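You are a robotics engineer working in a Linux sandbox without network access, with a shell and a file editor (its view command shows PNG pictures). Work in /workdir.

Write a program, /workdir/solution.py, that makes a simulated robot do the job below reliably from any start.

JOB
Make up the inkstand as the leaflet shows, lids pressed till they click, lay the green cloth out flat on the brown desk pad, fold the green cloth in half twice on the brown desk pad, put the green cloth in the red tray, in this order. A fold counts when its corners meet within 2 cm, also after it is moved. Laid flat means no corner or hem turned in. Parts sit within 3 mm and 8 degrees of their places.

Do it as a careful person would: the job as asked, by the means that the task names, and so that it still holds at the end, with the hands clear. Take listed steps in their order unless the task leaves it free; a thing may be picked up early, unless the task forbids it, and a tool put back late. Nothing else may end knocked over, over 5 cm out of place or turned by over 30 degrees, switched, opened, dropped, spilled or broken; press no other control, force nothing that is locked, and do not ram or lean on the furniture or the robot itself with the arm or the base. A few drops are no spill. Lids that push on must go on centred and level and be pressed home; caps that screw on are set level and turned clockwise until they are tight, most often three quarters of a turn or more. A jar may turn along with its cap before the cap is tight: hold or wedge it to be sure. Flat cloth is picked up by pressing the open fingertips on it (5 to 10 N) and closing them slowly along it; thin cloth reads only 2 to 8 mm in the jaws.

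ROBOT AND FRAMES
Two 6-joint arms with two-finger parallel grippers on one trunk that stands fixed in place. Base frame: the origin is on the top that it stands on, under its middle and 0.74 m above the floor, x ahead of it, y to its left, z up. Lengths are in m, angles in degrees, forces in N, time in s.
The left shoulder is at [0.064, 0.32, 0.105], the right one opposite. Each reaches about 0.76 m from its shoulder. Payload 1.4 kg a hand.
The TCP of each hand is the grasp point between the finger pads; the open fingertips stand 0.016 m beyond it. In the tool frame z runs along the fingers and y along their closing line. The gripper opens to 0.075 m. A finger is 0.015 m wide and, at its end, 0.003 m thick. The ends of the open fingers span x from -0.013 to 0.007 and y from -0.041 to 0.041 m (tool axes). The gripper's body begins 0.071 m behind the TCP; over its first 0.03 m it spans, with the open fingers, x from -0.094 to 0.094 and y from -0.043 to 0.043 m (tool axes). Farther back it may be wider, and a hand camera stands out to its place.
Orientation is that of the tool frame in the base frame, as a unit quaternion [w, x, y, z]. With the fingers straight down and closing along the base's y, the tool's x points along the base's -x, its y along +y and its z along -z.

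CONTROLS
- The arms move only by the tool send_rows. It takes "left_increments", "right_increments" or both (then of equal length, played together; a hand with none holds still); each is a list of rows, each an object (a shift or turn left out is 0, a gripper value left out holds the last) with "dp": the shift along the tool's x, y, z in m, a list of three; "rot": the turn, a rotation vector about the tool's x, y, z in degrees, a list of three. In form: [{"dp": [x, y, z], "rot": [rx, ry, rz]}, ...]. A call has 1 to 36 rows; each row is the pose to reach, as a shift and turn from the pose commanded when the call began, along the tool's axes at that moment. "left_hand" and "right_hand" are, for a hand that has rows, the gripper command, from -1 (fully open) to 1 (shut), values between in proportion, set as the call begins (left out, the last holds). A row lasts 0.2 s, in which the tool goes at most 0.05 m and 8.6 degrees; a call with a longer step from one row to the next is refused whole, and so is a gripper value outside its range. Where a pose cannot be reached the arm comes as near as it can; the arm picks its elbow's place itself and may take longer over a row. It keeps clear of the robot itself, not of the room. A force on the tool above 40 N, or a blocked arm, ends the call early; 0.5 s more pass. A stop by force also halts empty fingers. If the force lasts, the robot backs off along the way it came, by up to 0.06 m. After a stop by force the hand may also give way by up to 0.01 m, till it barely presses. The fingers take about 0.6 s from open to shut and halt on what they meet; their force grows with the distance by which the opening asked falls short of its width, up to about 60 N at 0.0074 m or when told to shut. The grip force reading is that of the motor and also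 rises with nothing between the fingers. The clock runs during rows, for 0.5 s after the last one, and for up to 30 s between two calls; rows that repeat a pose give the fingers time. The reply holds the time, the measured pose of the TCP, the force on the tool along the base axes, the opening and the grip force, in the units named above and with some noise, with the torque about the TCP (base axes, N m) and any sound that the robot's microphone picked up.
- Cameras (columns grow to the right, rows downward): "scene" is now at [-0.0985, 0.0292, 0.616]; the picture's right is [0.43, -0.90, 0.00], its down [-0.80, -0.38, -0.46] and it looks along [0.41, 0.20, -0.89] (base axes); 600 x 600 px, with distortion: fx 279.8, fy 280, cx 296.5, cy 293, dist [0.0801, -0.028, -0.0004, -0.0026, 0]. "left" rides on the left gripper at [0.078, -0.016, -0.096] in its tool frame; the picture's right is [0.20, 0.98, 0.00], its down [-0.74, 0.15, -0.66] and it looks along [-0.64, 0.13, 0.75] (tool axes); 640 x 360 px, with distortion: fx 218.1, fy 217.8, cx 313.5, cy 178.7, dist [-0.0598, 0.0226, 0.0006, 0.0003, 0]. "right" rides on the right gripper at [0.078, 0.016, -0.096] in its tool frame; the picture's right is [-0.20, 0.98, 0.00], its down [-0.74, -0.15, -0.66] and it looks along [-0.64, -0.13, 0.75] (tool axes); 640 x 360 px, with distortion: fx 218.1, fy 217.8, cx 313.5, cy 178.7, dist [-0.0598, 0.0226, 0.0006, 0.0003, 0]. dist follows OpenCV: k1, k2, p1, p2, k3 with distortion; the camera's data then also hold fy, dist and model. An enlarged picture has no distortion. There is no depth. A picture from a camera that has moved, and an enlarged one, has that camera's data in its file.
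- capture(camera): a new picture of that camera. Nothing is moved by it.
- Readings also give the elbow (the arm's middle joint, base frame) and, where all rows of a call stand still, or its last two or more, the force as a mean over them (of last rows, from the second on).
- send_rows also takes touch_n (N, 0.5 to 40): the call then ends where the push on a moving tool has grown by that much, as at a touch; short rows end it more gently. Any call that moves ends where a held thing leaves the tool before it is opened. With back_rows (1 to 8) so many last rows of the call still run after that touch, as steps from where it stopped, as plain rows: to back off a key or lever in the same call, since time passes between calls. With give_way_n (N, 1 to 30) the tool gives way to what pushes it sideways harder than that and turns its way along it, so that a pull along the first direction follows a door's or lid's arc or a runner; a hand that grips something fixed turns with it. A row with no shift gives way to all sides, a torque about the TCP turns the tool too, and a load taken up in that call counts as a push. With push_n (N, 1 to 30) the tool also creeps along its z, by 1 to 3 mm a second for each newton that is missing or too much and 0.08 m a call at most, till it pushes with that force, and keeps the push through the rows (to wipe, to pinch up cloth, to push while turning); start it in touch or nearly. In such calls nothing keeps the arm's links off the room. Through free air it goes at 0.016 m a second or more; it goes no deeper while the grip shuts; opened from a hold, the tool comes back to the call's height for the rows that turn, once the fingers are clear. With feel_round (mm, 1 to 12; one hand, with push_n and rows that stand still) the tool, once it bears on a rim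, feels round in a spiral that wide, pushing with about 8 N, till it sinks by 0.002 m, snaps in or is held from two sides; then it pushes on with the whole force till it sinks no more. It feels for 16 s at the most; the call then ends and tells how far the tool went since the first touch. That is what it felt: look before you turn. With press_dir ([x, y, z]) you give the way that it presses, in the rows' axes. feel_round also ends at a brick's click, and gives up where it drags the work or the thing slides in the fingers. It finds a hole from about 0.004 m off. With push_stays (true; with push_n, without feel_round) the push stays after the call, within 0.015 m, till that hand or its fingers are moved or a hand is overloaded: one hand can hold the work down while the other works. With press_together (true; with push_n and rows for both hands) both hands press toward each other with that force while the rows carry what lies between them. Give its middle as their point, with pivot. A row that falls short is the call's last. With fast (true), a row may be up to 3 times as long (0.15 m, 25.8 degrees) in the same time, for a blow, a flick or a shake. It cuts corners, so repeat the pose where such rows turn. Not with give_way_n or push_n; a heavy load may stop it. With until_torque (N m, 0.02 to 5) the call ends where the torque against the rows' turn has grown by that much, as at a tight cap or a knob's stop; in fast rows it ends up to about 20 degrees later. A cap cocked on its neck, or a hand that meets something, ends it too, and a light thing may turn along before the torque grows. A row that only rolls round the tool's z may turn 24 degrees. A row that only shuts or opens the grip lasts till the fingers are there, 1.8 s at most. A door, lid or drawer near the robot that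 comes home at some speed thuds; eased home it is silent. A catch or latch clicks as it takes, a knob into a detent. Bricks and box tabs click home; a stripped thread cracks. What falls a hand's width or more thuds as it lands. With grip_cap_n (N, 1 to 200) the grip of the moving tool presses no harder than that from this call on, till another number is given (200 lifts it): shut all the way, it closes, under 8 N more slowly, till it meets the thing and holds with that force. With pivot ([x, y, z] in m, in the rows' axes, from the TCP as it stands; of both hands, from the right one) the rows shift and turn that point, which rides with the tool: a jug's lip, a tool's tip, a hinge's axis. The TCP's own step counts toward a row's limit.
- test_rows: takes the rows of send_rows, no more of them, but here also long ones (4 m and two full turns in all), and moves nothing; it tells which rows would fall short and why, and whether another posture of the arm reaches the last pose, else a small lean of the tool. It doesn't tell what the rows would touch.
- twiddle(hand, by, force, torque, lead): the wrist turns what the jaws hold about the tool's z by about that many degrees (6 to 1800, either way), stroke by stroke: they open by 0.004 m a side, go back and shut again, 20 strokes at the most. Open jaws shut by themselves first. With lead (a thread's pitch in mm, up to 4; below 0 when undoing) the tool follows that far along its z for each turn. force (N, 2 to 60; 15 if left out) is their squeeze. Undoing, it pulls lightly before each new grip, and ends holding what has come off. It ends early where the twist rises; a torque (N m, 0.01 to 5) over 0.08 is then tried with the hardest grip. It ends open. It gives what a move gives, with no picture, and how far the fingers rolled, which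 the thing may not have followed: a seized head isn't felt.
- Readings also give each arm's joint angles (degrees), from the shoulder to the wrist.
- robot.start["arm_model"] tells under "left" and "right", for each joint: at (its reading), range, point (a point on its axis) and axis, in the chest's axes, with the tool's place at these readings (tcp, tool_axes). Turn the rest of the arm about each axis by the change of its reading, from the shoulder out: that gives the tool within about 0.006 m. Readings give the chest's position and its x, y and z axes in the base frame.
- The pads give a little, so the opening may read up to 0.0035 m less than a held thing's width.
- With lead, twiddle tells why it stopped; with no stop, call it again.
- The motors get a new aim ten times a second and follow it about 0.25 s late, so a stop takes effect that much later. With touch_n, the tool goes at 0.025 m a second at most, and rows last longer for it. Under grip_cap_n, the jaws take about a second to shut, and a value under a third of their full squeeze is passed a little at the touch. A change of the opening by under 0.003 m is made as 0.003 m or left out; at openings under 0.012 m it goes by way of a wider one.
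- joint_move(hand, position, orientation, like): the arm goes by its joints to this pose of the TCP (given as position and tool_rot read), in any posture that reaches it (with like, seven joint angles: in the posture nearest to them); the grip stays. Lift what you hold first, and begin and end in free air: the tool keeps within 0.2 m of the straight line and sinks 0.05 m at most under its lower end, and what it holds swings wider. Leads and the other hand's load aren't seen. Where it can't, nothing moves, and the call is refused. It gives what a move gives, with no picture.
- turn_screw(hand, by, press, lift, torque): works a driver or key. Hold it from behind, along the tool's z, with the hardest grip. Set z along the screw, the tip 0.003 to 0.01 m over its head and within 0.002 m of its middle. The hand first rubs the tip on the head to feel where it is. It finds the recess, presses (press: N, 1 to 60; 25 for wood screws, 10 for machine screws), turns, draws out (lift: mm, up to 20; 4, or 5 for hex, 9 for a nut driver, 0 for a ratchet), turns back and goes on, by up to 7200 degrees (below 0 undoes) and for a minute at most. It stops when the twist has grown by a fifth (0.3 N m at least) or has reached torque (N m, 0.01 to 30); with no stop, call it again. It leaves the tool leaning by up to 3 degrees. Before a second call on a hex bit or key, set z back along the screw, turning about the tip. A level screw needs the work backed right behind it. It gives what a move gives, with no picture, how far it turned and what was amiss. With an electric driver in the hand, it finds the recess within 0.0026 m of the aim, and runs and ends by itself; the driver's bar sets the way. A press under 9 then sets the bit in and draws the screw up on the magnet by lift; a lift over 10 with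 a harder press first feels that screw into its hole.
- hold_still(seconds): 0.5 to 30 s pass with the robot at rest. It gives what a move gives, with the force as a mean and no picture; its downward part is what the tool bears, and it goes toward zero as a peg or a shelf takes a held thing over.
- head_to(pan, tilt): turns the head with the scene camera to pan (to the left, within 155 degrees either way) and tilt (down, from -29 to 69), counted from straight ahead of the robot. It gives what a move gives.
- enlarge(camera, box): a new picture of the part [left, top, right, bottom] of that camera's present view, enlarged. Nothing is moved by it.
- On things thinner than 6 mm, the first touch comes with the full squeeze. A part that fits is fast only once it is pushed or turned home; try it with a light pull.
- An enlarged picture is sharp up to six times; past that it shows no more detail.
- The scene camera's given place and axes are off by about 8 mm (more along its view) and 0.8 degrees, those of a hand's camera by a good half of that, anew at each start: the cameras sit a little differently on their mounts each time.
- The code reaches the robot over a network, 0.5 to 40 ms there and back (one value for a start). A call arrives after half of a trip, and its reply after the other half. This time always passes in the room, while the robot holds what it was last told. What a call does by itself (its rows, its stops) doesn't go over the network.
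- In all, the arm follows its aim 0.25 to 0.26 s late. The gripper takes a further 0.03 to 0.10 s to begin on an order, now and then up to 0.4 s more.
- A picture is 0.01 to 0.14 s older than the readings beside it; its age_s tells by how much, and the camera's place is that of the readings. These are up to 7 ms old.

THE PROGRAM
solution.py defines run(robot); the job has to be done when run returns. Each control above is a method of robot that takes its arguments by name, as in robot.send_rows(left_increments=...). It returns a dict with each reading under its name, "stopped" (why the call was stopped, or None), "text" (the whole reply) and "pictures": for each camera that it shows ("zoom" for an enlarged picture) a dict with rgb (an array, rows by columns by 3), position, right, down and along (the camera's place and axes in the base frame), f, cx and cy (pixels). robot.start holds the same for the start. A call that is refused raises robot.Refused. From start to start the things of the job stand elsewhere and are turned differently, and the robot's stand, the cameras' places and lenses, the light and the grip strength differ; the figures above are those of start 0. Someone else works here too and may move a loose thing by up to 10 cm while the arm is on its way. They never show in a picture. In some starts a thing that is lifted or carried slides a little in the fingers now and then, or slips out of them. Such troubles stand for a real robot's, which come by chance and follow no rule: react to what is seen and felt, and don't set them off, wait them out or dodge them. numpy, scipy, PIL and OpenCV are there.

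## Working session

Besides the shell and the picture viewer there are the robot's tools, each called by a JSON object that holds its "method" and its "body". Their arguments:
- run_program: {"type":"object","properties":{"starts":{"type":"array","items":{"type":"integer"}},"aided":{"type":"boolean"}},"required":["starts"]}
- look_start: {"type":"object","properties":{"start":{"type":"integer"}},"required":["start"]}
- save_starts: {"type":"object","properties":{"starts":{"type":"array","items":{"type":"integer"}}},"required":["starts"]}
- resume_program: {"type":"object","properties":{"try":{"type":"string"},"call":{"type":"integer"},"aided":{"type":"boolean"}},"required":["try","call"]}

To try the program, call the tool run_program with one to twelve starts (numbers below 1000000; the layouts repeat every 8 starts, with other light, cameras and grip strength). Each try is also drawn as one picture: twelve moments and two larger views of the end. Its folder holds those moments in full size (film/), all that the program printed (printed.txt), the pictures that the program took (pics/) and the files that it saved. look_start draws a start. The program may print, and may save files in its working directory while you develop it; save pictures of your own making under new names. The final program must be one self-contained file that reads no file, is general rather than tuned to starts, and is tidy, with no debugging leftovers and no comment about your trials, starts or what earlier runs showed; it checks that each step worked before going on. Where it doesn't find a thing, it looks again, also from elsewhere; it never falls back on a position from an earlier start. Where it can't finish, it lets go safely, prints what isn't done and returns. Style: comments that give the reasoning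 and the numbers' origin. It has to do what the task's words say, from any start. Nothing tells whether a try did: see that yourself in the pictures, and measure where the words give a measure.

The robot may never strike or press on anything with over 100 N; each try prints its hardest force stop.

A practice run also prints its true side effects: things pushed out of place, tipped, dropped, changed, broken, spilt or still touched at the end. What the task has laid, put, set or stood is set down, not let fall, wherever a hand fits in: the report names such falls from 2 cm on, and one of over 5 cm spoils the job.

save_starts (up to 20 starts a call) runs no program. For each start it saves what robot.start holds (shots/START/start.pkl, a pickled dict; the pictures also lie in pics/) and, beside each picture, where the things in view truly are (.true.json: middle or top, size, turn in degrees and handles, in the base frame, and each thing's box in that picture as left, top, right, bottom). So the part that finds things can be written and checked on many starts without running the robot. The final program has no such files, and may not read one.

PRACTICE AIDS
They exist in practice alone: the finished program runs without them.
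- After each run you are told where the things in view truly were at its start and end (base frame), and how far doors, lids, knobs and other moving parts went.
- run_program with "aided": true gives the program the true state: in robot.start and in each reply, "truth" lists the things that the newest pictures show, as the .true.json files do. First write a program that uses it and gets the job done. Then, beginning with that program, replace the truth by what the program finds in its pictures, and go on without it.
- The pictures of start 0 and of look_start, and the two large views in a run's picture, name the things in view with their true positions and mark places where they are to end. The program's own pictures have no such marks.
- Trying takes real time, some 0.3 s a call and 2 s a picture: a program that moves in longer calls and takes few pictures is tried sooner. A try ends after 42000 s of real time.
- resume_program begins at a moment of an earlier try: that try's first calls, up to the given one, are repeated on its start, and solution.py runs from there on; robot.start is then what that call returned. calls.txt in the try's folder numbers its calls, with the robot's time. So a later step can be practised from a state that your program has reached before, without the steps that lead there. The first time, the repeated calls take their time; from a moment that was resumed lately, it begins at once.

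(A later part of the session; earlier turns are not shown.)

```bash
cd /workdir && cat src/n_cloth.py src/m_cloth.py
```

```text
# --------------------------------------------------------- handling cloth

SCOOP_TILT = 50  # degrees from upright, as far as the hand's body allows


def sole(R):
    """From the TCP to the middle of the line on which the ends of the fingers bear."""
    return R @ [np.interp(-R[2, 0], [-0.09, 0.09], [HEEL, TOE]), 0, TIP]


def standing(point, R):
    return np.asarray(point, float) - sole(R), R


def compromise(wishes, before=None, beside=None):
    """Turns (rotation vectors) away from the wished poses that give the arms room, and the poses then.

    wishes gives each arm's (point, R); the turns are kept small and near to those before.
    A single arm makes room for the other as it stands, or for the posture beside that it is to take.
    """
    idle = [beside or arm.other.posture for arm in wishes if arm.other not in wishes]
    before = np.zeros(3 * len(wishes)) if before is None else before

    @functools.lru_cache(None)
    def posture(arm, *vector):
        return Posture(arm, standing(wishes[arm][0], turn(vector) @ wishes[arm][1]))

    def postures(x):
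        return [posture(arm, *vector) for arm, vector in zip(wishes, x.reshape(-1, 3))]

    def room(x):
        both = postures(x)
        return np.concatenate([each.room for each in both] + [[Posture.apart(*both, *idle)]])

    def misfit(x):
        return np.r_[x / 40, (x - before) / 60, np.logaddexp(0, 5 * (0.8 - room(x)))]

    x, rng = descend(misfit, before), np.random.default_rng(0)
    for _ in range(12):
        if room(x).min() < 0.7:  # caught in a corner
            x = min(x, descend(misfit, before + rng.normal(0, 15, len(x))), key=lambda x: length(misfit(x)))
    if room(x).min() < 0.6: LOG('tight', [w[0] for w in wishes.values()], x.round(), np.argmin(room(x)), 'room %.2f' % room(x).min())
    if room(x).min() < 0.4:
        raise Trouble('the arms have no room')
    return x, [each.pose for each in postures(x)]


def carry(rig, routes, step=0.025, beside=None):
    """Lead the fingertips along routes of (x, y, z, yaw), leaning no more than the arms need."""
    routes = {arm: np.array([[*arm.spot, arm.yaw], *route], float) for arm, route in routes.items()}
    counts = np.max([length(np.diff(route, axis=0) / [0.03, 0.03, 0.04, 20]) for route in routes.values()], 0)
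    fine = [np.concatenate([np.linspace(a, b, int(n) + 2)[1:] for a, b, n in zip(route, route[1:], counts)])
            for route in routes.values()]
    turns = np.concatenate([turn_of(arm.goal[1] @ down(arm.yaw, *arm.tilt).T) for arm in routes])
    stations = []
    for points in zip(*fine):
        turns, poses = compromise({arm: (p[:3], down(p[3], *arm.tilt)) for arm, p in zip(routes, points)}, turns, beside)
        stations.append(poses)
    for arm, route in routes.items():
        arm.yaw = route[-1, 3]
    return rig.travel(dict(zip(routes, zip(*stations))), step, free=False)


def carry_between(rig, way, step=0.025):
    """Lead both hands as one through stations of (x, y, z, span, turn): their middle, distance and turn from y."""
    now = wrap(heading(rig.left.spot - rig.right.spot) - 90)
    return carry(rig, {arm: [[*([x, y] + k * span / 2 * toward(turned + 90)), z, arm.yaw + turned - now]
                             for x, y, z, span, turned in way]
                       for arm, k in ((rig.left, 1), (rig.right, -1))}, step)


def shift(rig, moves, step=0.012, beside=None):
    return carry(rig, {arm: [[*(arm.spot + move), arm.yaw]] for arm, move in moves.items()}, step, beside)


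def lift_off(rig, arms):
    shift(rig, {arm: 0.05 * UP for arm in arms}, 0.02)


class Stance:
    """A way for a hand to stand on the cloth, with one open fingertip on outer and the other toward a heading.

    On spread cloth the inner finger stays (meet 1), so that the rest lies as it was seen;
    on a heap the fingers meet halfway (meet 0), or they would dig into more layers.
    """

    def __init__(self, arm, outer, direction, pitch, meet, cost):
        self.arm, self.pitch, self.meet = arm, pitch, meet
        self.spot, self.ridge = (outer + share * GATHER / 2 * toward(direction) for share in (1, 1 + meet))
        self.yaw = arm.outward(self.spot) + wrap(direction + 90 - arm.outward(self.spot), 180)
        self.inner, R = np.sign(toward(self.yaw + 90) @ toward(direction)), down(self.yaw, pitch)
        self.open = Posture(arm, standing(at(self.spot, -0.005), R), GATHER)
        self.shut = Posture(arm, standing(at(self.ridge, -0.005), R), 0.0)
        room = min(min(each.room.min(), each.apart(arm.other.posture) - 0.5) for each in (self.open, self.shut))
        self.cost = cost + (pitch / 60) ** 2 + 4 * max(0, 1.2 - room)


def stances_on(arm, patch, i, way):
    """Stances for pinching an end of a hem. A ridge forms most surely across a hem, least so on the bias."""
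    corner = patch.angles(0.03)[i] < 150
    outer, inner = patch.along_hem(i + (0 if corner else 6 * way), way)
    along = heading(inner - outer)
    choices = [(along, patch.bulge(i, way) / 0.005), (along + 90 * way, 1.0)]
    if corner:
        across = wrap(heading(patch.along_hem(i, -way)[1] - outer) - along)
        choices[1:] = [(along + np.clip(across, -95, 95), 0.6 + patch.bulge(i, -way) / 0.01), (along + across / 2, 1.0)]
    meet = int(patch.area > HEAP)
    best = [min((Stance(arm, outer, direction, pitch, meet, cost) for pitch in range(-32, 50, 8)), key=lambda each: each.cost)
            for direction, cost in choices]
    return [each for each in best if each.cost < 3.5]


def set_down(rig, wishes, force):
    poses = dict(zip(wishes, compromise(wishes)[1]))
    for arm, pose in poses.items():
        arm.go(*pose, opening=arm.opening)
    low = compromise({arm: (at(point, 0.007), R) for arm, (point, R) in wishes.items()})[1]
    rig.travel({arm: [standing(at(point, z), R if arm.opening > 0.01 else pose[1]) for z in (0.025, 0.007)]
                for (arm, (point, R)), pose in zip(wishes.items(), low)}, 0.015)
    for arm in wishes:
        press(arm, force)


def work_fingers(rig, arms, opening, meet=0, step=0.007, rest=0, cap=40):
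    """Open or shut pressing fingers; meet 1 keeps the inner one still, 0 their middle.

    They go in steps, because a lower layer of cloth only follows fingers that are slow.
    """
    starts = {arm: (*arm.goal, arm.opening) for arm in arms}
    steps = max(1, int(np.ceil(max(abs(arm.opening - opening) for arm in arms) / step)))
    for share in np.arange(1, steps + 1) / steps:
        closed = {arm: share * (start[2] - opening) for arm, start in starts.items()}
        poses = {arm: [(p + meet * arm.inner * R[:, 1] * closed[arm] / 2, R)] for arm, (p, R, _) in starts.items()}
        openings = {arm: start[2] - closed[arm] for arm, start in starts.items()}
        for _ in range(3):
            try:
                rig.play(poses, openings, rest=rest, free=False, grip_cap_n=cap)
                break
            except Trouble:  # a ridge that collapses between the fingers is taken for a thing lost
                pass


def pinch(stance):
    """Press the open fingertips on the cloth, shut them on a ridge of it and raise that a little."""
    arm = stance.arm
    arm.yaw, arm.tilt, arm.inner, arm.opening = stance.yaw, (stance.pitch, 0), stance.inner, GATHER
    LOG('stance', arm.side, stance.spot, 'cost %.2f yaw %.0f pitch %.0f' % (stance.cost, stance.yaw, stance.pitch))
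    set_down(arm.rig, {arm: (at(stance.spot, 0.08), stance.open.pose[1])}, 7)
    work_fingers(arm.rig, [arm], 0.0, stance.meet, 0.012)
    arm.grip(0.0)
    arm.move(arm.goal[0] + 0.015 * UP, step=0.006)
    LOG('pinched', arm.width)
    check_hold([arm])


def check_hold(arms):
    if min(arm.width for arm in arms) < EMPTY:
        raise Trouble('a hand does not hold the cloth')


def let_go(rig, arms, opening=0.04):
    rig.play({arm: [arm.goal] * 3 for arm in arms}, {arm: opening for arm in arms}, rest=0)
    lift_off(rig, arms)


def slide(rig, spots, pivot, goal, angle):
    """Press the hands on their spots of the cloth and draw it over the desk.

    Its point pivot comes to the goal while it turns by the angle. The hands lean from the start as
    they must at the end, and part a little, which keeps the cloth between them taut. They ease
    off slowly, so that the soft wrists catch up while the cloth still follows.
    """
    for arm, spot in spots.items():
        arm.yaw, arm.tilt, arm.opening = arm.outward(spot) - angle / 2, (0, 0), 0.004
    places = np.linspace([*pivot, 0], [*goal, angle], 2 + int(abs(angle) / 12))
    for where in places[[-1, 0]]:
        wishes = {arm: (placed(at(spot - pivot, 0), where), down(arm.yaw + where[2], *arm.tilt)) for arm, spot in spots.items()}
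        for arm, (_, R) in zip(spots, compromise(wishes)[1]):
            arm.yaw, *arm.tilt = angles_of(rot('z', -where[2]) @ R)
    set_down(rig, {arm: (at(spot, 0.04), down(arm.yaw, *arm.tilt)) for arm, spot in spots.items()}, 6); f0 = [(arm.spot - at(spots[arm], 0)) * 1000 for arm in spots]
    middle = np.mean(list(spots.values()), 0)
    carry(rig, {arm: [[*placed(at(spot - pivot + 0.003 * unit(spot - middle), arm.spot[2] - 0.001), where), arm.yaw + where[2]]
                      for where in places[1:]] for arm, spot in spots.items()}, 0.008); f1 = [np.r_[(arm.read[0] - arm.aim[0])[:2] * 1000, arm.force[2]] for arm in spots]
    shift(rig, {arm: 0.005 * UP for arm in spots}, 0.001)
    lift_off(rig, spots); LOG('   slide', *np.round(f0), '|', *np.round(f1), [np.round(arm.tilt) for arm in spots])


def scoop(rig, sides):
    """Take the cloth by its faces where it juts over the desk's edge; sides gives each hand's y of its edge.

    The lower finger dives past the edge, reaches 25 mm under all layers, rises with them and moves a little
    way in over the desk.
    """
    for arm in sides:
        arm.yaw, arm.tilt, arm.opening = 0.0, (0, MIRROR[arm.side] * SCOOP_TILT), FULL_OPENING
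    wishes = {arm: (np.array([rig.brink + 0.02, y, 0.02]), down(0, *arm.tilt)) for arm, y in sides.items()}
    stations = {}
    for (arm, y), (_, R) in zip(sides.items(), compromise(wishes)[1]):
        arm.inner = -np.sign(R[2, 1])
        toe, slant = R @ [0.007, arm.inner * FULL_OPENING / 2, TIP], min(0, R[0, 2] / R[2, 2])
        stations[arm] = [([rig.brink + x + slant * min(z, 0), y + MIRROR[arm.side] * inward, z] - toe, R) for x, inward, z in
                         [(0.012, -0.018, 0.015), (0.008, -0.012, -0.026), (0.005, 0.025, -0.033), (0.003, 0.025, 0.004),
                          (-0.002, 0.025, 0.004)]]
        arm.go(*stations[arm].pop(0), opening=FULL_OPENING)
    rig.travel({arm: way[:2] for arm, way in stations.items()}, 0.008); ims = [HANDS(rig)]
    rig.travel({arm: way[2:] for arm, way in stations.items()}, 0.008); ims += [HANDS(rig)]
    work_fingers(rig, list(sides), 0.0, 1, 0.016, 1, 20); ims += [HANDS(rig)]; SAVE('scoop', np.hstack(ims))
    LOG('scoop', [arm.width for arm in sides])
    check_hold(sides)


def slip_out(rig):
    """Let go of scooped cloth; the lower fingers leave sideways, so that their pulls cancel."""
    arms, apart = (rig.right, rig.left), unit(rig.left.spot - rig.right.spot)
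    work_fingers(rig, arms, 0.02, 1, 0.02, 1)
    shift(rig, {arm: 0.003 * UP - MIRROR[arm.side] * 0.035 * apart for arm in arms})
    lift_off(rig, arms)


def put_down(rig):
    """After a mishap, lay whatever hangs from the hands on the pad, and free them."""
    holding = [arm for arm in rig.arms if arm.opening == 0 and arm.width > EMPTY and arm.tips[2] > 0.04]
    empty = [arm for arm in rig.arms if arm not in holding]
    withdraw(rig, empty)
    if holding:
        move = rig.model['pad'][:2] + [0.08, -0.04] - np.mean([arm.spot[:2] for arm in holding], 0)
        with contextlib.suppress(Trouble):
            shift(rig, {arm: at(move, max(0, 0.15 - arm.spot[2])) for arm in holding}, 0.025)
        with contextlib.suppress(Trouble):
            shift(rig, {arm: (0.015 - arm.spot[2]) * UP for arm in holding}, 0.025)
        withdraw(rig, holding)


def withdraw(rig, arms):
    """Open the hands and take them aside; an arm that is in the other's way gets a second turn."""
    for arm in 2 * list(arms):
        with contextlib.suppress(Trouble):
            if arm.opening < 0.03:
                arm.grip(0.03)
        with contextlib.suppress(Trouble):
            if arm.tips[2] < 0.045:
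                arm.move(arm.goal[0] + (0.06 - arm.tips[2]) * unit(UP - arm.goal[1][:, 2]))
        with contextlib.suppress(Trouble):
            step_aside(rig, [arm])


# ------------------------------------------------------------------ cloth

CLOTH_SIDE = 0.31
CLOTH_PLAN = Plan((-0.08, -0.36), (0.50, 0.52), 0.001)
FOOT_PLATE = np.concatenate([chain([x, 0.205, 0, 0.012], [x, 0.395, 0, 0.012], 12) for x in (0.035, 0.06, 0.082)])
AROUND = np.array([[x, y, z] for x in (-1, 0, 1) for y in (-1, 0, 1) for z in (-1, 0, 1) if x or y or z], float)
GATHER = 0.045  # the opening from which a pinch begins
EMPTY = 0.0005
HEAP = 0.24 * CLOTH_SIDE ** 2  # the most that a crumpled cloth covers
STRIDE = 0.002  # between the points of an outline of the cloth


def behind_robot(rig, view, z):
    """The cells of the plan that the robot hides, or nearly hides, from its head."""
    robot = np.zeros(view.rgb.shape[:2], np.float32)
    for ball in np.r_[rig.left.posture.balls, rig.right.posture.balls, POLE[:8], FOOT_PLATE]:
        rim = view.project(ball[:3] + (ball[3] + 0.015) * unit(AROUND))
        cv2.fillConvexPoly(robot, cv2.convexHull(np.clip(rim, -9999, 9999).astype(np.int32)), 1.0)
    return sample(robot, view.project(at(CLOTH_PLAN.xy, z))) > 0


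def cloth_in(rig, camera, view, z, hidden):
    """The cells of the plan that show cloth in a picture.

    In any light, green is 1.26 times as high against red on grey things as on the pad, and 2 times
    on the cloth. Its sheen is grey, so grey counts where nothing but the pad could be in view.
    """
    uv, pad = view.project(at(CLOTH_PLAN.xy, z)), rig.model['pad']
    rgb, seen = sample(blur(view.rgb, 1.0), uv) + 0.1, view.inside(uv)
    bare = (np.abs((CLOTH_PLAN.xy - pad[:2]) @ rot('z', pad[2])[:2, :2]).max(-1) < PAD_SIDE / 2 - 0.006) & seen & ~hidden
    ratio = rgb[..., 1] / rgb[..., 0]
    if bare.any() and np.percentile(ratio[bare], 3) < 0.86:
        rig.pad_colours[camera] = np.median(rgb[bare & (ratio < 1.08 * np.percentile(ratio[bare], 3))], 0)
    red, green, _ = rig.pad_colours.get(camera, rig.pad_colours['scene'])
    sure = rgb[..., 1] > 1.40 * green / red * rgb[..., 0] + 1.5
    sheen = bare & (ratio > 1.16 * green / red) & (rgb[..., 0] < 0.8 * red)
    mask = ndimage.binary_opening(seen & (sure | sheen), iterations=1)
    return largest(ndimage.binary_closing(mask, iterations=2), sure)


class Patch:
    """The cloth as the head sees it, taken to lie at the height z; a view from the right hand may fill in."""

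    def __init__(self, rig, z=0.002, second=None):
        points = None
        for _ in range(2):
            self.view = rig.look(points, 14)
            self.hidden = behind_robot(rig, self.view, z)
            mask = cloth_in(rig, 'scene', self.view, z, self.hidden)
            if mask.sum() * CLOTH_PLAN.cell ** 2 < 0.03 * CLOTH_SIDE ** 2:
                raise Trouble('the cloth is not to be seen')
            points = at(CLOTH_PLAN.xy[mask][::37], z)
        if second:
            mask |= self.hidden & cloth_in(rig, 'right', second, z, self.hidden | ~grown(mask, 30))
        self.trace(ndimage.binary_fill_holes(largest(mask, mask)), CLOTH_PLAN.picture(self.view, z)[0][..., 1])

    def trace(self, mask, light):
        """Find the outline, and the creases: where the shading changes by 2.5 % a millimetre."""
        self.mask, self.area = mask, mask.sum() * CLOTH_PLAN.cell ** 2
        self.middle = CLOTH_PLAN.xy[mask].mean(0)
        self.depth = ndimage.distance_transform_edt(mask) * CLOTH_PLAN.cell
        self.creased = (ndimage.gaussian_gradient_magnitude(np.log(light + 5), 1.5) > 0.025) & (self.depth > 0.006)
        contour = cv2.findContours(mask.astype(np.uint8), cv2.RETR_EXTERNAL, cv2.CHAIN_APPROX_NONE)[0][0]
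        rim = ndimage.gaussian_filter1d(CLOTH_PLAN.place(contour[:, 0]), 1.0, axis=0, mode='wrap')
        way = np.r_[0, np.cumsum(length(np.diff(rim, axis=0)))]
        self.rim = np.stack([np.interp(np.arange(0, way[-1], STRIDE), way, part) for part in rim.T], -1)

    def stretch(self, i, j):
        """The outline from its point i on to j."""
        return np.roll(self.rim, -i, 0)[:(j - i) % len(self.rim) + 1]

    def roughness(self, i, j):
        """The creased share of the 25 mm of cloth that border a stretch of the outline."""
        band = (self.depth > 0.006) & (self.depth < 0.025)
        near = cdist(CLOTH_PLAN.xy[band][::3], self.stretch(i, j)[::4]).min(1) < 0.025
        return self.creased[band][::3][near].mean()

    def legs(self, reach):
        n = round(reach / STRIDE)
        return np.roll(self.rim, -n, 0) - self.rim, np.roll(self.rim, n, 0) - self.rim

    def angles(self, reach):
        """The inner angle of the outline at each of its points, between legs of this length."""
        ahead, back = (np.degrees(np.arctan2(leg[:, 1], leg[:, 0])) for leg in self.legs(reach))
        return (back - ahead) % 360

    def cornerness(self, i):
        """Up to 1 for a true corner lying flat: folds are rounded, and meet a hem at any angle."""
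        near, far = self.angles(0.012)[i], self.angles(0.03)[i]
        square = np.exp(-((near - 97) / 22) ** 2 - ((far - 93) / 16) ** 2)
        return max(square, 0.4 * (near < 90 and far < 90))

    def vertices(self, widest=150):
        angle = (self.angles(0.012) + self.angles(0.03)) / 2
        return np.flatnonzero((angle == ndimage.minimum_filter1d(angle, 17, mode='wrap')) & (angle < widest))

    def within(self, point, depth):
        """The nearest place that lies this far inside the outline."""
        inside = CLOTH_PLAN.xy[self.depth >= depth]
        return inside[length(inside - point).argmin()]

    def along_hem(self, i, way, depth=0.009):
        """Places for two fingertips just inside the outline, from its point i on (way: 1 or -1)."""
        outer = self.within(self.rim[i % len(self.rim)], depth)
        ahead = np.roll(self.rim, -i, 0)[::way]
        inner = self.within(ahead[np.argmax(length(ahead - outer) > GATHER)], depth)
        return outer, outer + GATHER * unit(inner - outer)

    def bulge(self, i, way):
        """How far the next 6 cm of the outline stray from a straight line."""
        leg = np.roll(self.rim, -i, 0)[::way][3:30]
        return np.ptp(leg @ toward(heading(leg[-1] - leg[0]) + 90))

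    def hems(self):
        """Stretches (doubt, i, j) of the outline that may be a hem lying open: long, straight, smooth, from a corner."""
        bends = cv2.approxPolyDP(self.rim.astype(np.float32), 0.007, True)[:, 0]
        ends, found = list(self.vertices(145)), []
        ends += [i for i in cdist(bends, self.rim).argmin(1) if length(self.rim[ends] - self.rim[i]).min() > 0.025]
        for i, j in itertools.permutations(ends, 2):
            stretch, chord = self.stretch(i, j), self.rim[j] - self.rim[i]
            if length(chord) > 0.09 and len(stretch) * STRIDE < 1.4 * length(chord):
                crooked = np.ptp(stretch @ toward(heading(chord) + 90))
                whole = abs(length(chord) - CLOTH_SIDE) < 0.017 and crooked < 0.015 and self.area > 0.6 * CLOTH_SIDE ** 2
                found.append((-4 * whole + np.interp(length(chord), [0.09, 0.16, 0.31, 0.33, 0.36], [3.5, 2, 0, 0, 4]) + crooked / 0.02
                              + 8 * self.roughness(i, j) - 1.5 * (self.cornerness(i) + self.cornerness(j)), i, j))
        return sorted(found)

    def far_edge(self, width, slack=0.035):
        """The right and left ends of a straight edge of this width that faces away from the robot, if there is one."""
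        found, corners = [], self.vertices(130)
        for i in corners:
            for j in corners:
                edge, way = self.rim[j] - self.rim[i], (j - i) % len(self.rim) * STRIDE
                if abs(length(edge) - width) < slack and way < 1.12 * length(edge) and abs(heading(edge) - 90) < 45:
                    found.append((abs(length(edge) - width), i, j))
        return self.rim[list(min(found)[1:])] if found else None

    def far_corners(self):
        return self.rim[(self.rim @ [[1, 1], [-1, 1]]).argmax(0)]

    def quadrangle(self):
        """Corners of the four straight sides that fit the outline: near left, near right, far right, far left."""
        box = cv2.boxPoints(cv2.minAreaRect(self.rim.astype(np.float32))).astype(float)
        out = unit(box - np.roll(box, 1, 0)) + unit(box - np.roll(box, -1, 0))
        corners = box[np.argsort([(heading(v) - 90) % 360 for v in out])]
        for _ in range(3):
            nearest = self.off_sides(corners).argmin(0)
            if np.bincount(nearest, minlength=4).min() < 5:
                break
            lines = [cv2.fitLine(self.rim[nearest == k] * 1000, cv2.DIST_L1, 0, 0.01, 0.01).ravel() for k in range(4)]
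            lines = np.array([[-dy, dx, (dy * x - dx * y) / 1000] for dx, dy, x, y in lines], float)
            crossings = np.cross(np.roll(lines, 1, 0), lines)
            corners = crossings[:, :2] / crossings[:, 2:]
        return corners

    def off_sides(self, corners):
        """Distances of the outline's points from each side of a polygon."""
        sides, ways = np.roll(corners, -1, 0) - corners, self.rim - corners[:, None]
        share = np.clip(np.einsum('kni,ki->kn', ways, sides) / length(sides)[:, None] ** 2, 0, 1)
        return length(ways - share[..., None] * sides[:, None])
```

```bash
cd /workdir && cat src/c_rig.py
```

```text
# ------------------------------------------------------------------- arms

FULL_OPENING = 0.076  # m of opening for a gripper command of -1; the jaws stop at 0.075
TIP = 0.016           # the fingertips stand this far beyond the TCP
TOE, HEEL = 0.006, -0.008  # the flat end of a finger along the tool's x, felt by pressing it down aslant
# Each start has its own errors. The arm: six joint offsets and the sag of three joints (degrees)
# and a shift of the whole (m). A camera: turn (degrees) and shift (m) on its mount, and its lens.
ARM_SD = [1.2, 1.0, 1.0, 3.0, 3.0, 3.0, 0.7, 1.2, 1.2, 0.012, 0.012, 0.006]
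HAND_CAMERA_SD = [0.5] * 3 + [0.006] * 3 + [0.006] * 3
HEAD_CAMERA_SD = [0.9] * 3 + [0.010] * 3 + [0.006] * 3
PLAY_SD = [0.08, 0.08, 0.08, 0.2, 0.2, 0.2]  # degrees; backlash, different after every move
TIPS = np.array([0.004, 0.0, TIP])  # the point between the very ends of the fingers
BACK = -0.025  # the hands stay ahead of this x; behind the arms stands the leaflet
POLE = np.r_[[[0, 0, 0.02, 0.055]], chain([0, 0, 0.06, 0.036], [-0.16, 0, 0.58, 0.036], 16)]  # bears the head


def over(tips, R):
    """The pose that puts the fingertips at this point."""
    return np.asarray(tips, float) - R @ TIPS, R


def between(a, b, share):
    return a[0] + (b[0] - a[0]) * share, a[1] @ turn(turn_of(a[1].T @ b[1]) * share)


def rows_for(a, b, step):
    """Rows needed between two poses; 7 degrees a row stay under the limit of 8.6."""
    return max(1, int(np.ceil(max(length(b[0] - a[0]) / step, length(turn_of(a[1].T @ b[1])) / 7))))


def true_joints(q, errors):
    """Joint angles as they truly are, from those read. A joint sags as its load reaches out."""
    upper, fore, hand = np.radians([q[1], q[1] + q[2] - ELBOW_STRAIGHT, q[1] + q[2] + q[3]])
    hand_out = np.sin(hand) * np.sin(np.radians(q[4]))
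    fore_out = np.sin(fore) - 1 + 0.3 * hand_out
    sag = errors[6:9] * [np.sin(upper) - 0.3 + 0.7 * fore_out, fore_out, hand_out]
    return q + errors[:6] + np.r_[0, sag, 0, 0]


class Posture:
    """An arm in some pose, and its room to each limit: 1 or more is comfortable, at 0 it is met.

    The robot keeps clear of itself by its readings, so that part is judged by them too.
    """

    def __init__(self, arm, pose, opening=None):
        self.pose, read = pose, arm.as_read(pose)
        shape = hand_balls(arm.side, arm.opening if opening is None else opening)
        hand, (upper, fore) = carried(shape, pose), link_balls(arm.side, *read)
        self.balls = np.concatenate([hand, *link_balls(arm.side, *pose)])
        self.as_read = np.r_[carried(shape, read), upper, fore]
        q, short = inverse(arm.side, *read), length(arm.truly(read)[0] - pose[0])
        joints = np.r_[np.minimum(q - RANGES[:, 0], RANGES[:, 1] - q), q[2] - ELBOW_STRAIGHT - 10 - 1000 * short]
        bulky, laden = hand[hand[:, 3] > 0.015], np.r_[hand, carried(arm.load, pose)]
        desk, leaflet = (bulky[:, 2] - bulky[:, 3]).min(), (hand[:, 0] - hand[:, 3]).min() - BACK
        things = min([gap(laden, balls) for balls in arm.rig.obstacles.values()] + [desk, leaflet])
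        self.room = np.r_[joints / 8, gap(self.as_read[:len(shape)], np.r_[upper, POLE]) / 0.015, things / 0.01]

    def apart(self, other):
        """Room to the other arm; the balls may fall short of its true shape by 10 mm."""
        return min(gap(self.balls, other.balls) / 0.018, gap(self.as_read, other.as_read) / 0.022)


class Arm:
    """One arm. All poses that go in and out are true ones; only aim and read are the motors'."""

    def __init__(self, rig, side):
        self.rig, self.side = rig, side
        start = rig.robot.start
        self.take_readings(start)
        self.aim, self.opening = self.read, self.width
        self.load = np.zeros((0, 4))  # balls that fill what it holds, in the tool's axes
        self.yaw, self.tilt = 0.0, (0, 0)  # how it last stood on the cloth
        self.inner = 0  # the side, along the tool's y, of the finger that lies under scooped cloth
        model, camera = start['arm_model'][side], View(start['pictures'][side])
        R = Rotation.from_matrix(np.array(model['tool_axes']).T).as_matrix()
        self.mount = (R.T @ (camera.p - self.read[0]), R.T @ camera.R)
        self.lens = camera.moved(*self.mount)  # the whole picture, in the tool's axes
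        self.unknowns = [side + ' arm', side + ' camera']
        rig.model.add(self.unknowns[0], 0.0, ARM_SD)
        rig.model.add(self.unknowns[1], 0.0, HAND_CAMERA_SD)

    def take_readings(self, reply):
        w, x, y, z = reply[self.side + '_tool_rot']
        self.read = (np.array(reply[self.side + '_position'], float), Rotation.from_quat([x, y, z, w]).as_matrix())
        self.width = reply[self.side + '_width']
        self.force = np.array(reply[self.side + '_ft_force'], float)

    def truly(self, pose):
        errors = self.rig.model[self.unknowns[0]]
        p, R = forward(self.side, true_joints(inverse(self.side, *pose), errors))
        return p + errors[9:], R

    def as_read(self, pose):
        errors = self.rig.model[self.unknowns[0]]
        wanted = inverse(self.side, pose[0] - errors[9:], pose[1])
        q = wanted
        for _ in range(3):
            q = q + wanted - true_joints(q, errors)
        return forward(self.side, q)

    @property
    def pose(self):
        return self.truly(self.read)

    @property
    def goal(self):
        return self.truly(self.aim)

    @property
    def tips(self):
        p, R = self.pose
        return p + R @ TIPS

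    @property
    def spot(self):
        p, R = self.goal
        return p + sole(R)

    @property
    def other(self):
        return self.rig.right if self is self.rig.left else self.rig.left

    def outward(self, point):
        return heading(np.asarray(point)[:2] - FOOT[self.side][:2])

    @property
    def posture(self):
        return Posture(self, self.goal)

    def ease(self, pose, other=None, opening=None):
        posture = Posture(self, pose, opening)
        return min(posture.room.min(), posture.apart(other) if other else np.inf)

    def lean(self, tips, yaw, pitch=0):
        """The pose for the fingertips at this point that leans in or out no more than it must."""
        out = self.outward(tips)
        wanted = down(np.clip(wrap(yaw - out), -105, 105), pitch)
        tried = []
        for tilt in sorted(range(-60, 101, 3), key=abs):
            pose = over(tips, rot('z', out) @ rot('y', -tilt) @ wanted)
            tried.append((self.ease(pose), pose))
            if tried[-1][0] >= 1:
                break
        return max(tried, key=lambda option: option[0])[1]

    def raised(self, pose, rise):
        """A pose this much higher. The wrist cannot keep the fingers down up there, so they may lean out."""
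        tips, out = pose[0] + pose[1] @ TIPS + rise * UP, self.outward(pose[0])
        for tilt in range(0, 60, 2):
            high = over(tips, rot('z', out) @ rot('y', -tilt) @ rot('z', -out) @ pose[1])
            if inverse(self.side, *self.as_read(high))[3] < RANGES[3, 1] - 4:
                break
        return high

    def line(self, p, R=None, step=0.03, start=None):
        start = start or self.goal
        end = (np.asarray(p, float), start[1] if R is None else R)
        n = rows_for(start, end, step)
        return [between(start, end, k / n) for k in range(1, n + 1)]

    def sweep(self, p, R, step=0.035, start=None):
        """Poses on the way along which all joints turn evenly, so that none meets its limit."""
        a, b = (inverse(self.side, *self.as_read(pose)) for pose in (start or self.goal, (np.asarray(p, float), R)))
        n = 2
        while True:
            poses = [forward(self.side, a + (b - a) * k / n) for k in range(n + 1)]
            worst = max(max(length(u[0] - v[0]) / step, length(turn_of(u[1].T @ v[1])) / 7)
                        for u, v in zip(poses, poses[1:]))
            if worst <= 1:
                return [self.truly(pose) for pose in poses[1:]]
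            n = max(n + 1, int(n * worst))

    def way(self, p, R, start=None):
        """A clear way through free air: one sweep, or else two by the shortest of many detours."""
        ends, other = [start or self.goal, (np.asarray(p, float), R)], self.other.posture
        a, b = (inverse(self.side, *self.as_read(pose)) for pose in ends)
        least = min(1.0, *(self.ease(pose, other) for pose in ends)) - 0.15
        lowest = min((p + R @ TIPS)[2] for p, R in ends) - 0.015

        def clear(q):
            pose = self.truly(forward(self.side, q))
            return (pose[0] + pose[1] @ TIPS)[2] > lowest and self.ease(pose, other) > least

        def open_between(a, b):
            return all(map(clear, np.linspace(a, b, 2 + int(np.abs(b - a).max() / 2.5))))

        if open_between(a, b):
            return self.sweep(*ends[1], start=ends[0])
        rng = np.random.default_rng(0)
        detours = a + (b - a) * rng.random((600, 6)) + rng.normal(size=(600, 6)) * np.linspace(5, 45, 600)[:, None]
        for q in sorted(detours, key=lambda q: length(q - a) + length(q - b)):
            if (RANGES[:, 0] < q).all() and (q < RANGES[:, 1]).all() and open_between(q, a) and open_between(q, b):
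                first = self.sweep(*self.truly(forward(self.side, q)), start=ends[0])
                return first + self.sweep(*ends[1], start=first[-1])
        raise Trouble('the %s arm finds no clear way' % self.side)

    def go(self, p, R, **options):
        return self.follow(self.way(p, R), **options)

    def follow(self, poses, opening=None, **options):
        return self.rig.play({self: poses}, {} if opening is None else {self: opening}, **options)

    def move(self, p, R=None, step=0.03, **options):
        return self.follow(self.line(p, R, step), **options)

    def swing(self, p, R, **options):
        return self.follow(self.sweep(p, R), **options)

    def grip(self, opening, rows=3, **options):
        return self.follow([self.goal] * rows, opening, rest=0, **options)

    def camera(self, view, x):
        """The view as it truly is, given x: the errors of arm and camera and the joints' play."""
        p, R = forward(self.side, true_joints(view.joints, x[:12]) + x[21:27])
        p = p + x[9:12]
        seen = view.moved(p + R @ (self.mount[0] + x[15:18]), R @ turn(x[12:15]) @ self.mount[1], x[18:21])
        seen.tool = (p, R)
        return seen

    def from_tool(self, view, x=None):
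        """The view in the tool's axes."""
        x = self.rig.model[self.unknowns[1]] if x is None else x
        return view.moved(self.mount[0] + x[3:6], turn(x[:3]) @ self.mount[1], x[6:9])

    def look(self, points=None, border=10):
        """A picture from the hand; with points (in the tool's axes), enlarged around them."""
        view = self.rig.shoot(self.side, self.from_tool(self.lens), points, border)
        return self.adopt(view)

    def adopt(self, view):
        R = view.R @ self.mount[1].T
        view.joints, view.width = inverse(self.side, view.p - R @ self.mount[0], R), self.width
        return self.camera(view, np.r_[self.rig.model.belief(self.unknowns)[0], np.zeros(6)])

    def fingers_in(self, view, grow=0.002):
        """An image that is 1 where the gripper hides the view (hulls measured in its pictures)."""
        mask, local = np.zeros(view.rgb.shape[:2], np.float32), self.from_tool(view)
        finger = np.array([[0.007, 0, 0.017], [0.007, 0.004, 0.017], [0.0, 0, 0.017], [0.009, 0.008, -0.006],
                           [0.009, 0.027, -0.052], [0.009, 0, -0.052], [-0.035, 0, -0.045], [-0.08, 0, -0.07],
                           [-0.03, 0.03, -0.08], [-0.015, 0, -0.012]])
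        hulls = [(finger + [0, view.width / 2, 0]) * [1, s, 1] for s in (-1, 1)]
        hulls.append(np.array([[x, y, z] for y in (-0.07, 0.07) for x, z in ((-0.095, -0.066), (0.0, -0.11))]))
        for hull in hulls:
            corners = cv2.convexHull(np.round(np.clip(local.project(hull), -9999, 9999)).astype(np.int32))
            cv2.fillConvexPoly(mask, corners, 1.0)
            cv2.polylines(mask, [corners], True, 1.0, 1 + int(2 * grow * view.f[0] / 0.12))
        return mask


class Rig:
    """The robot, with a model of the errors of its arms and cameras that it fits as it looks."""

    def __init__(self, robot):
        self.robot, self.model, self.obstacles, self.clicked = robot, Estimate(), {}, False
        self.pad_colours, self.brink = {}, None
        self.model.add('head camera', 0.0, HEAD_CAMERA_SD)
        self.left, self.right = Arm(self, 'left'), Arm(self, 'right')
        self.arms = (self.right, self.left)
        self.head = View(robot.start['pictures']['scene'])

    def play(self, paths, openings=None, rest=2, free=True, **options):
        """Move the arms along their lists of poses, together; returns the last reply.

        rest rows let the lagging arms arrive. free says that the move ends touching nothing.
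        """
        n = max(len(path) for path in paths.values()) + rest
        paths = {arm: [arm.as_read(pose) for pose in path] for arm, path in paths.items()}
        paths = {arm: path + path[-1:] * (n - len(path)) for arm, path in paths.items()}
        for arm, opening in (openings or {}).items():
            arm.opening = opening
            options[arm.side + '_hand'] = float(np.clip(1 - 2 * opening / FULL_OPENING, -1, 1))
        done = 0
        while done < n:
            # A call takes 36 rows, and a turn is told without ambiguity up to half a circle.
            count = 1
            while done + count < n and count < 36 and all(
                    length(turn_of(arm.aim[1].T @ path[done + count][1])) < 165 for arm, path in paths.items()):
                count += 1
            rows = {arm.side + '_increments': [{'dp': (arm.aim[1].T @ (p - arm.aim[0])).tolist(),
                                                'rot': turn_of(arm.aim[1].T @ R).tolist()}
                                               for p, R in path[done:done + count]] for arm, path in paths.items()}
            reply = self.robot.send_rows(**rows, **options)
            done += count
            short = np.array(re.findall(r'short by ([\d.]+) m and ([\d.]+) deg', reply['text']) or [[9, 9]], float)
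            reply['cut'] = bool(reply['stopped']) or ('out of reach' in reply['text'] and (short > [0.004, 6]).any())
            self.clicked |= any(sound in line for line in reply['text'].splitlines() if line.startswith('heard')
                                for sound in ('snap', 'click'))
            for arm in (self.left, self.right):
                arm.take_readings(reply)
            for arm, path in paths.items():
                arm.aim = path[done - 1]
                # Stops and pushes shift the commanded pose unseen; at rest it is the pose read.
                astray = length(arm.aim[0] - arm.read[0]) > 0.002 or length(turn_of(arm.aim[1].T @ arm.read[1])) > 0.8
                if reply['cut'] or 'push_n' in options or (free and rest and done == n and astray):
                    arm.aim = arm.read
            if reply['cut']:
                raise Trouble(reply['stopped'] or 'a pose was out of reach')
        return reply

    def travel(self, stations, step=0.025, **options):
        """Take the arms through their lists of poses, reaching each station at the same moment."""
        paths = {arm: [arm.goal] for arm in stations}
        for poses in zip(*stations.values()):
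            n = max(rows_for(path[-1], pose, step) for path, pose in zip(paths.values(), poses))
            for path, pose in zip(paths.values(), poses):
                path += [between(path[-1], pose, k / n) for k in range(1, n + 1)]
        both = zip(*(paths.get(arm, itertools.repeat(arm.goal)) for arm in self.arms))
        room = [Posture.apart(*map(Posture, self.arms, poses)) for poses in both]
        if min(room) < min(0.15, room[0] - 0.1):
            raise Trouble('the arms would meet')
        return self.play({arm: path[1:] for arm, path in paths.items()}, **options)

    def shoot(self, camera, whole, points, border):
        if points is None:
            return View(self.robot.capture(camera=camera)['pictures'][camera])
        uv = whole.project(points).reshape(-1, 2)
        low, high = np.clip(uv.min(0) - border, 0, whole.size), np.clip(uv.max(0) + border, 0, whole.size)
        half = whole.size / 2 * max(((high - low) / whole.size).max(), 1 / 6)  # sharp up to six times
        middle = np.clip((low + high) / 2, half, whole.size - half)
        box = np.round(np.r_[middle - half, middle + half]).astype(int).tolist()
        return View(self.robot.enlarge(camera=camera, box=box)['pictures']['zoom'])

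    def turn_head(self, pan, tilt):
        self.robot.head_to(pan=pan, tilt=tilt)
        self.head = self.shoot('scene', self.head, None, 0)

    def head_camera(self, view, x):
        p, R = view.given
        return view.moved(p + R @ x[3:6], R @ turn(x[:3]), x[6:9])

    def look(self, points=None, border=6):
        """A picture from the head; with points, enlarged around them."""
        return self.adopt(self.shoot('scene', self.adopt(self.head), points, border))

    def adopt(self, view):
        view.given = (view.p, view.R)
        return self.head_camera(view, self.model['head camera'])




def push(arm, poses, force, opening=None, **options):
    return arm.follow(poses, opening, rest=0, push_n=force, press_dir=(arm.aim[1].T @ -UP).tolist(), **options)


def press(arm, force, rows=4):
    """Creep down until the hand bears with this force; it goes on pressing afterwards."""
    for _ in range(6):
        before = arm.tips[2]
        push(arm, [arm.goal] * rows, force)
        if before - arm.tips[2] < 0.0015:
            return
```

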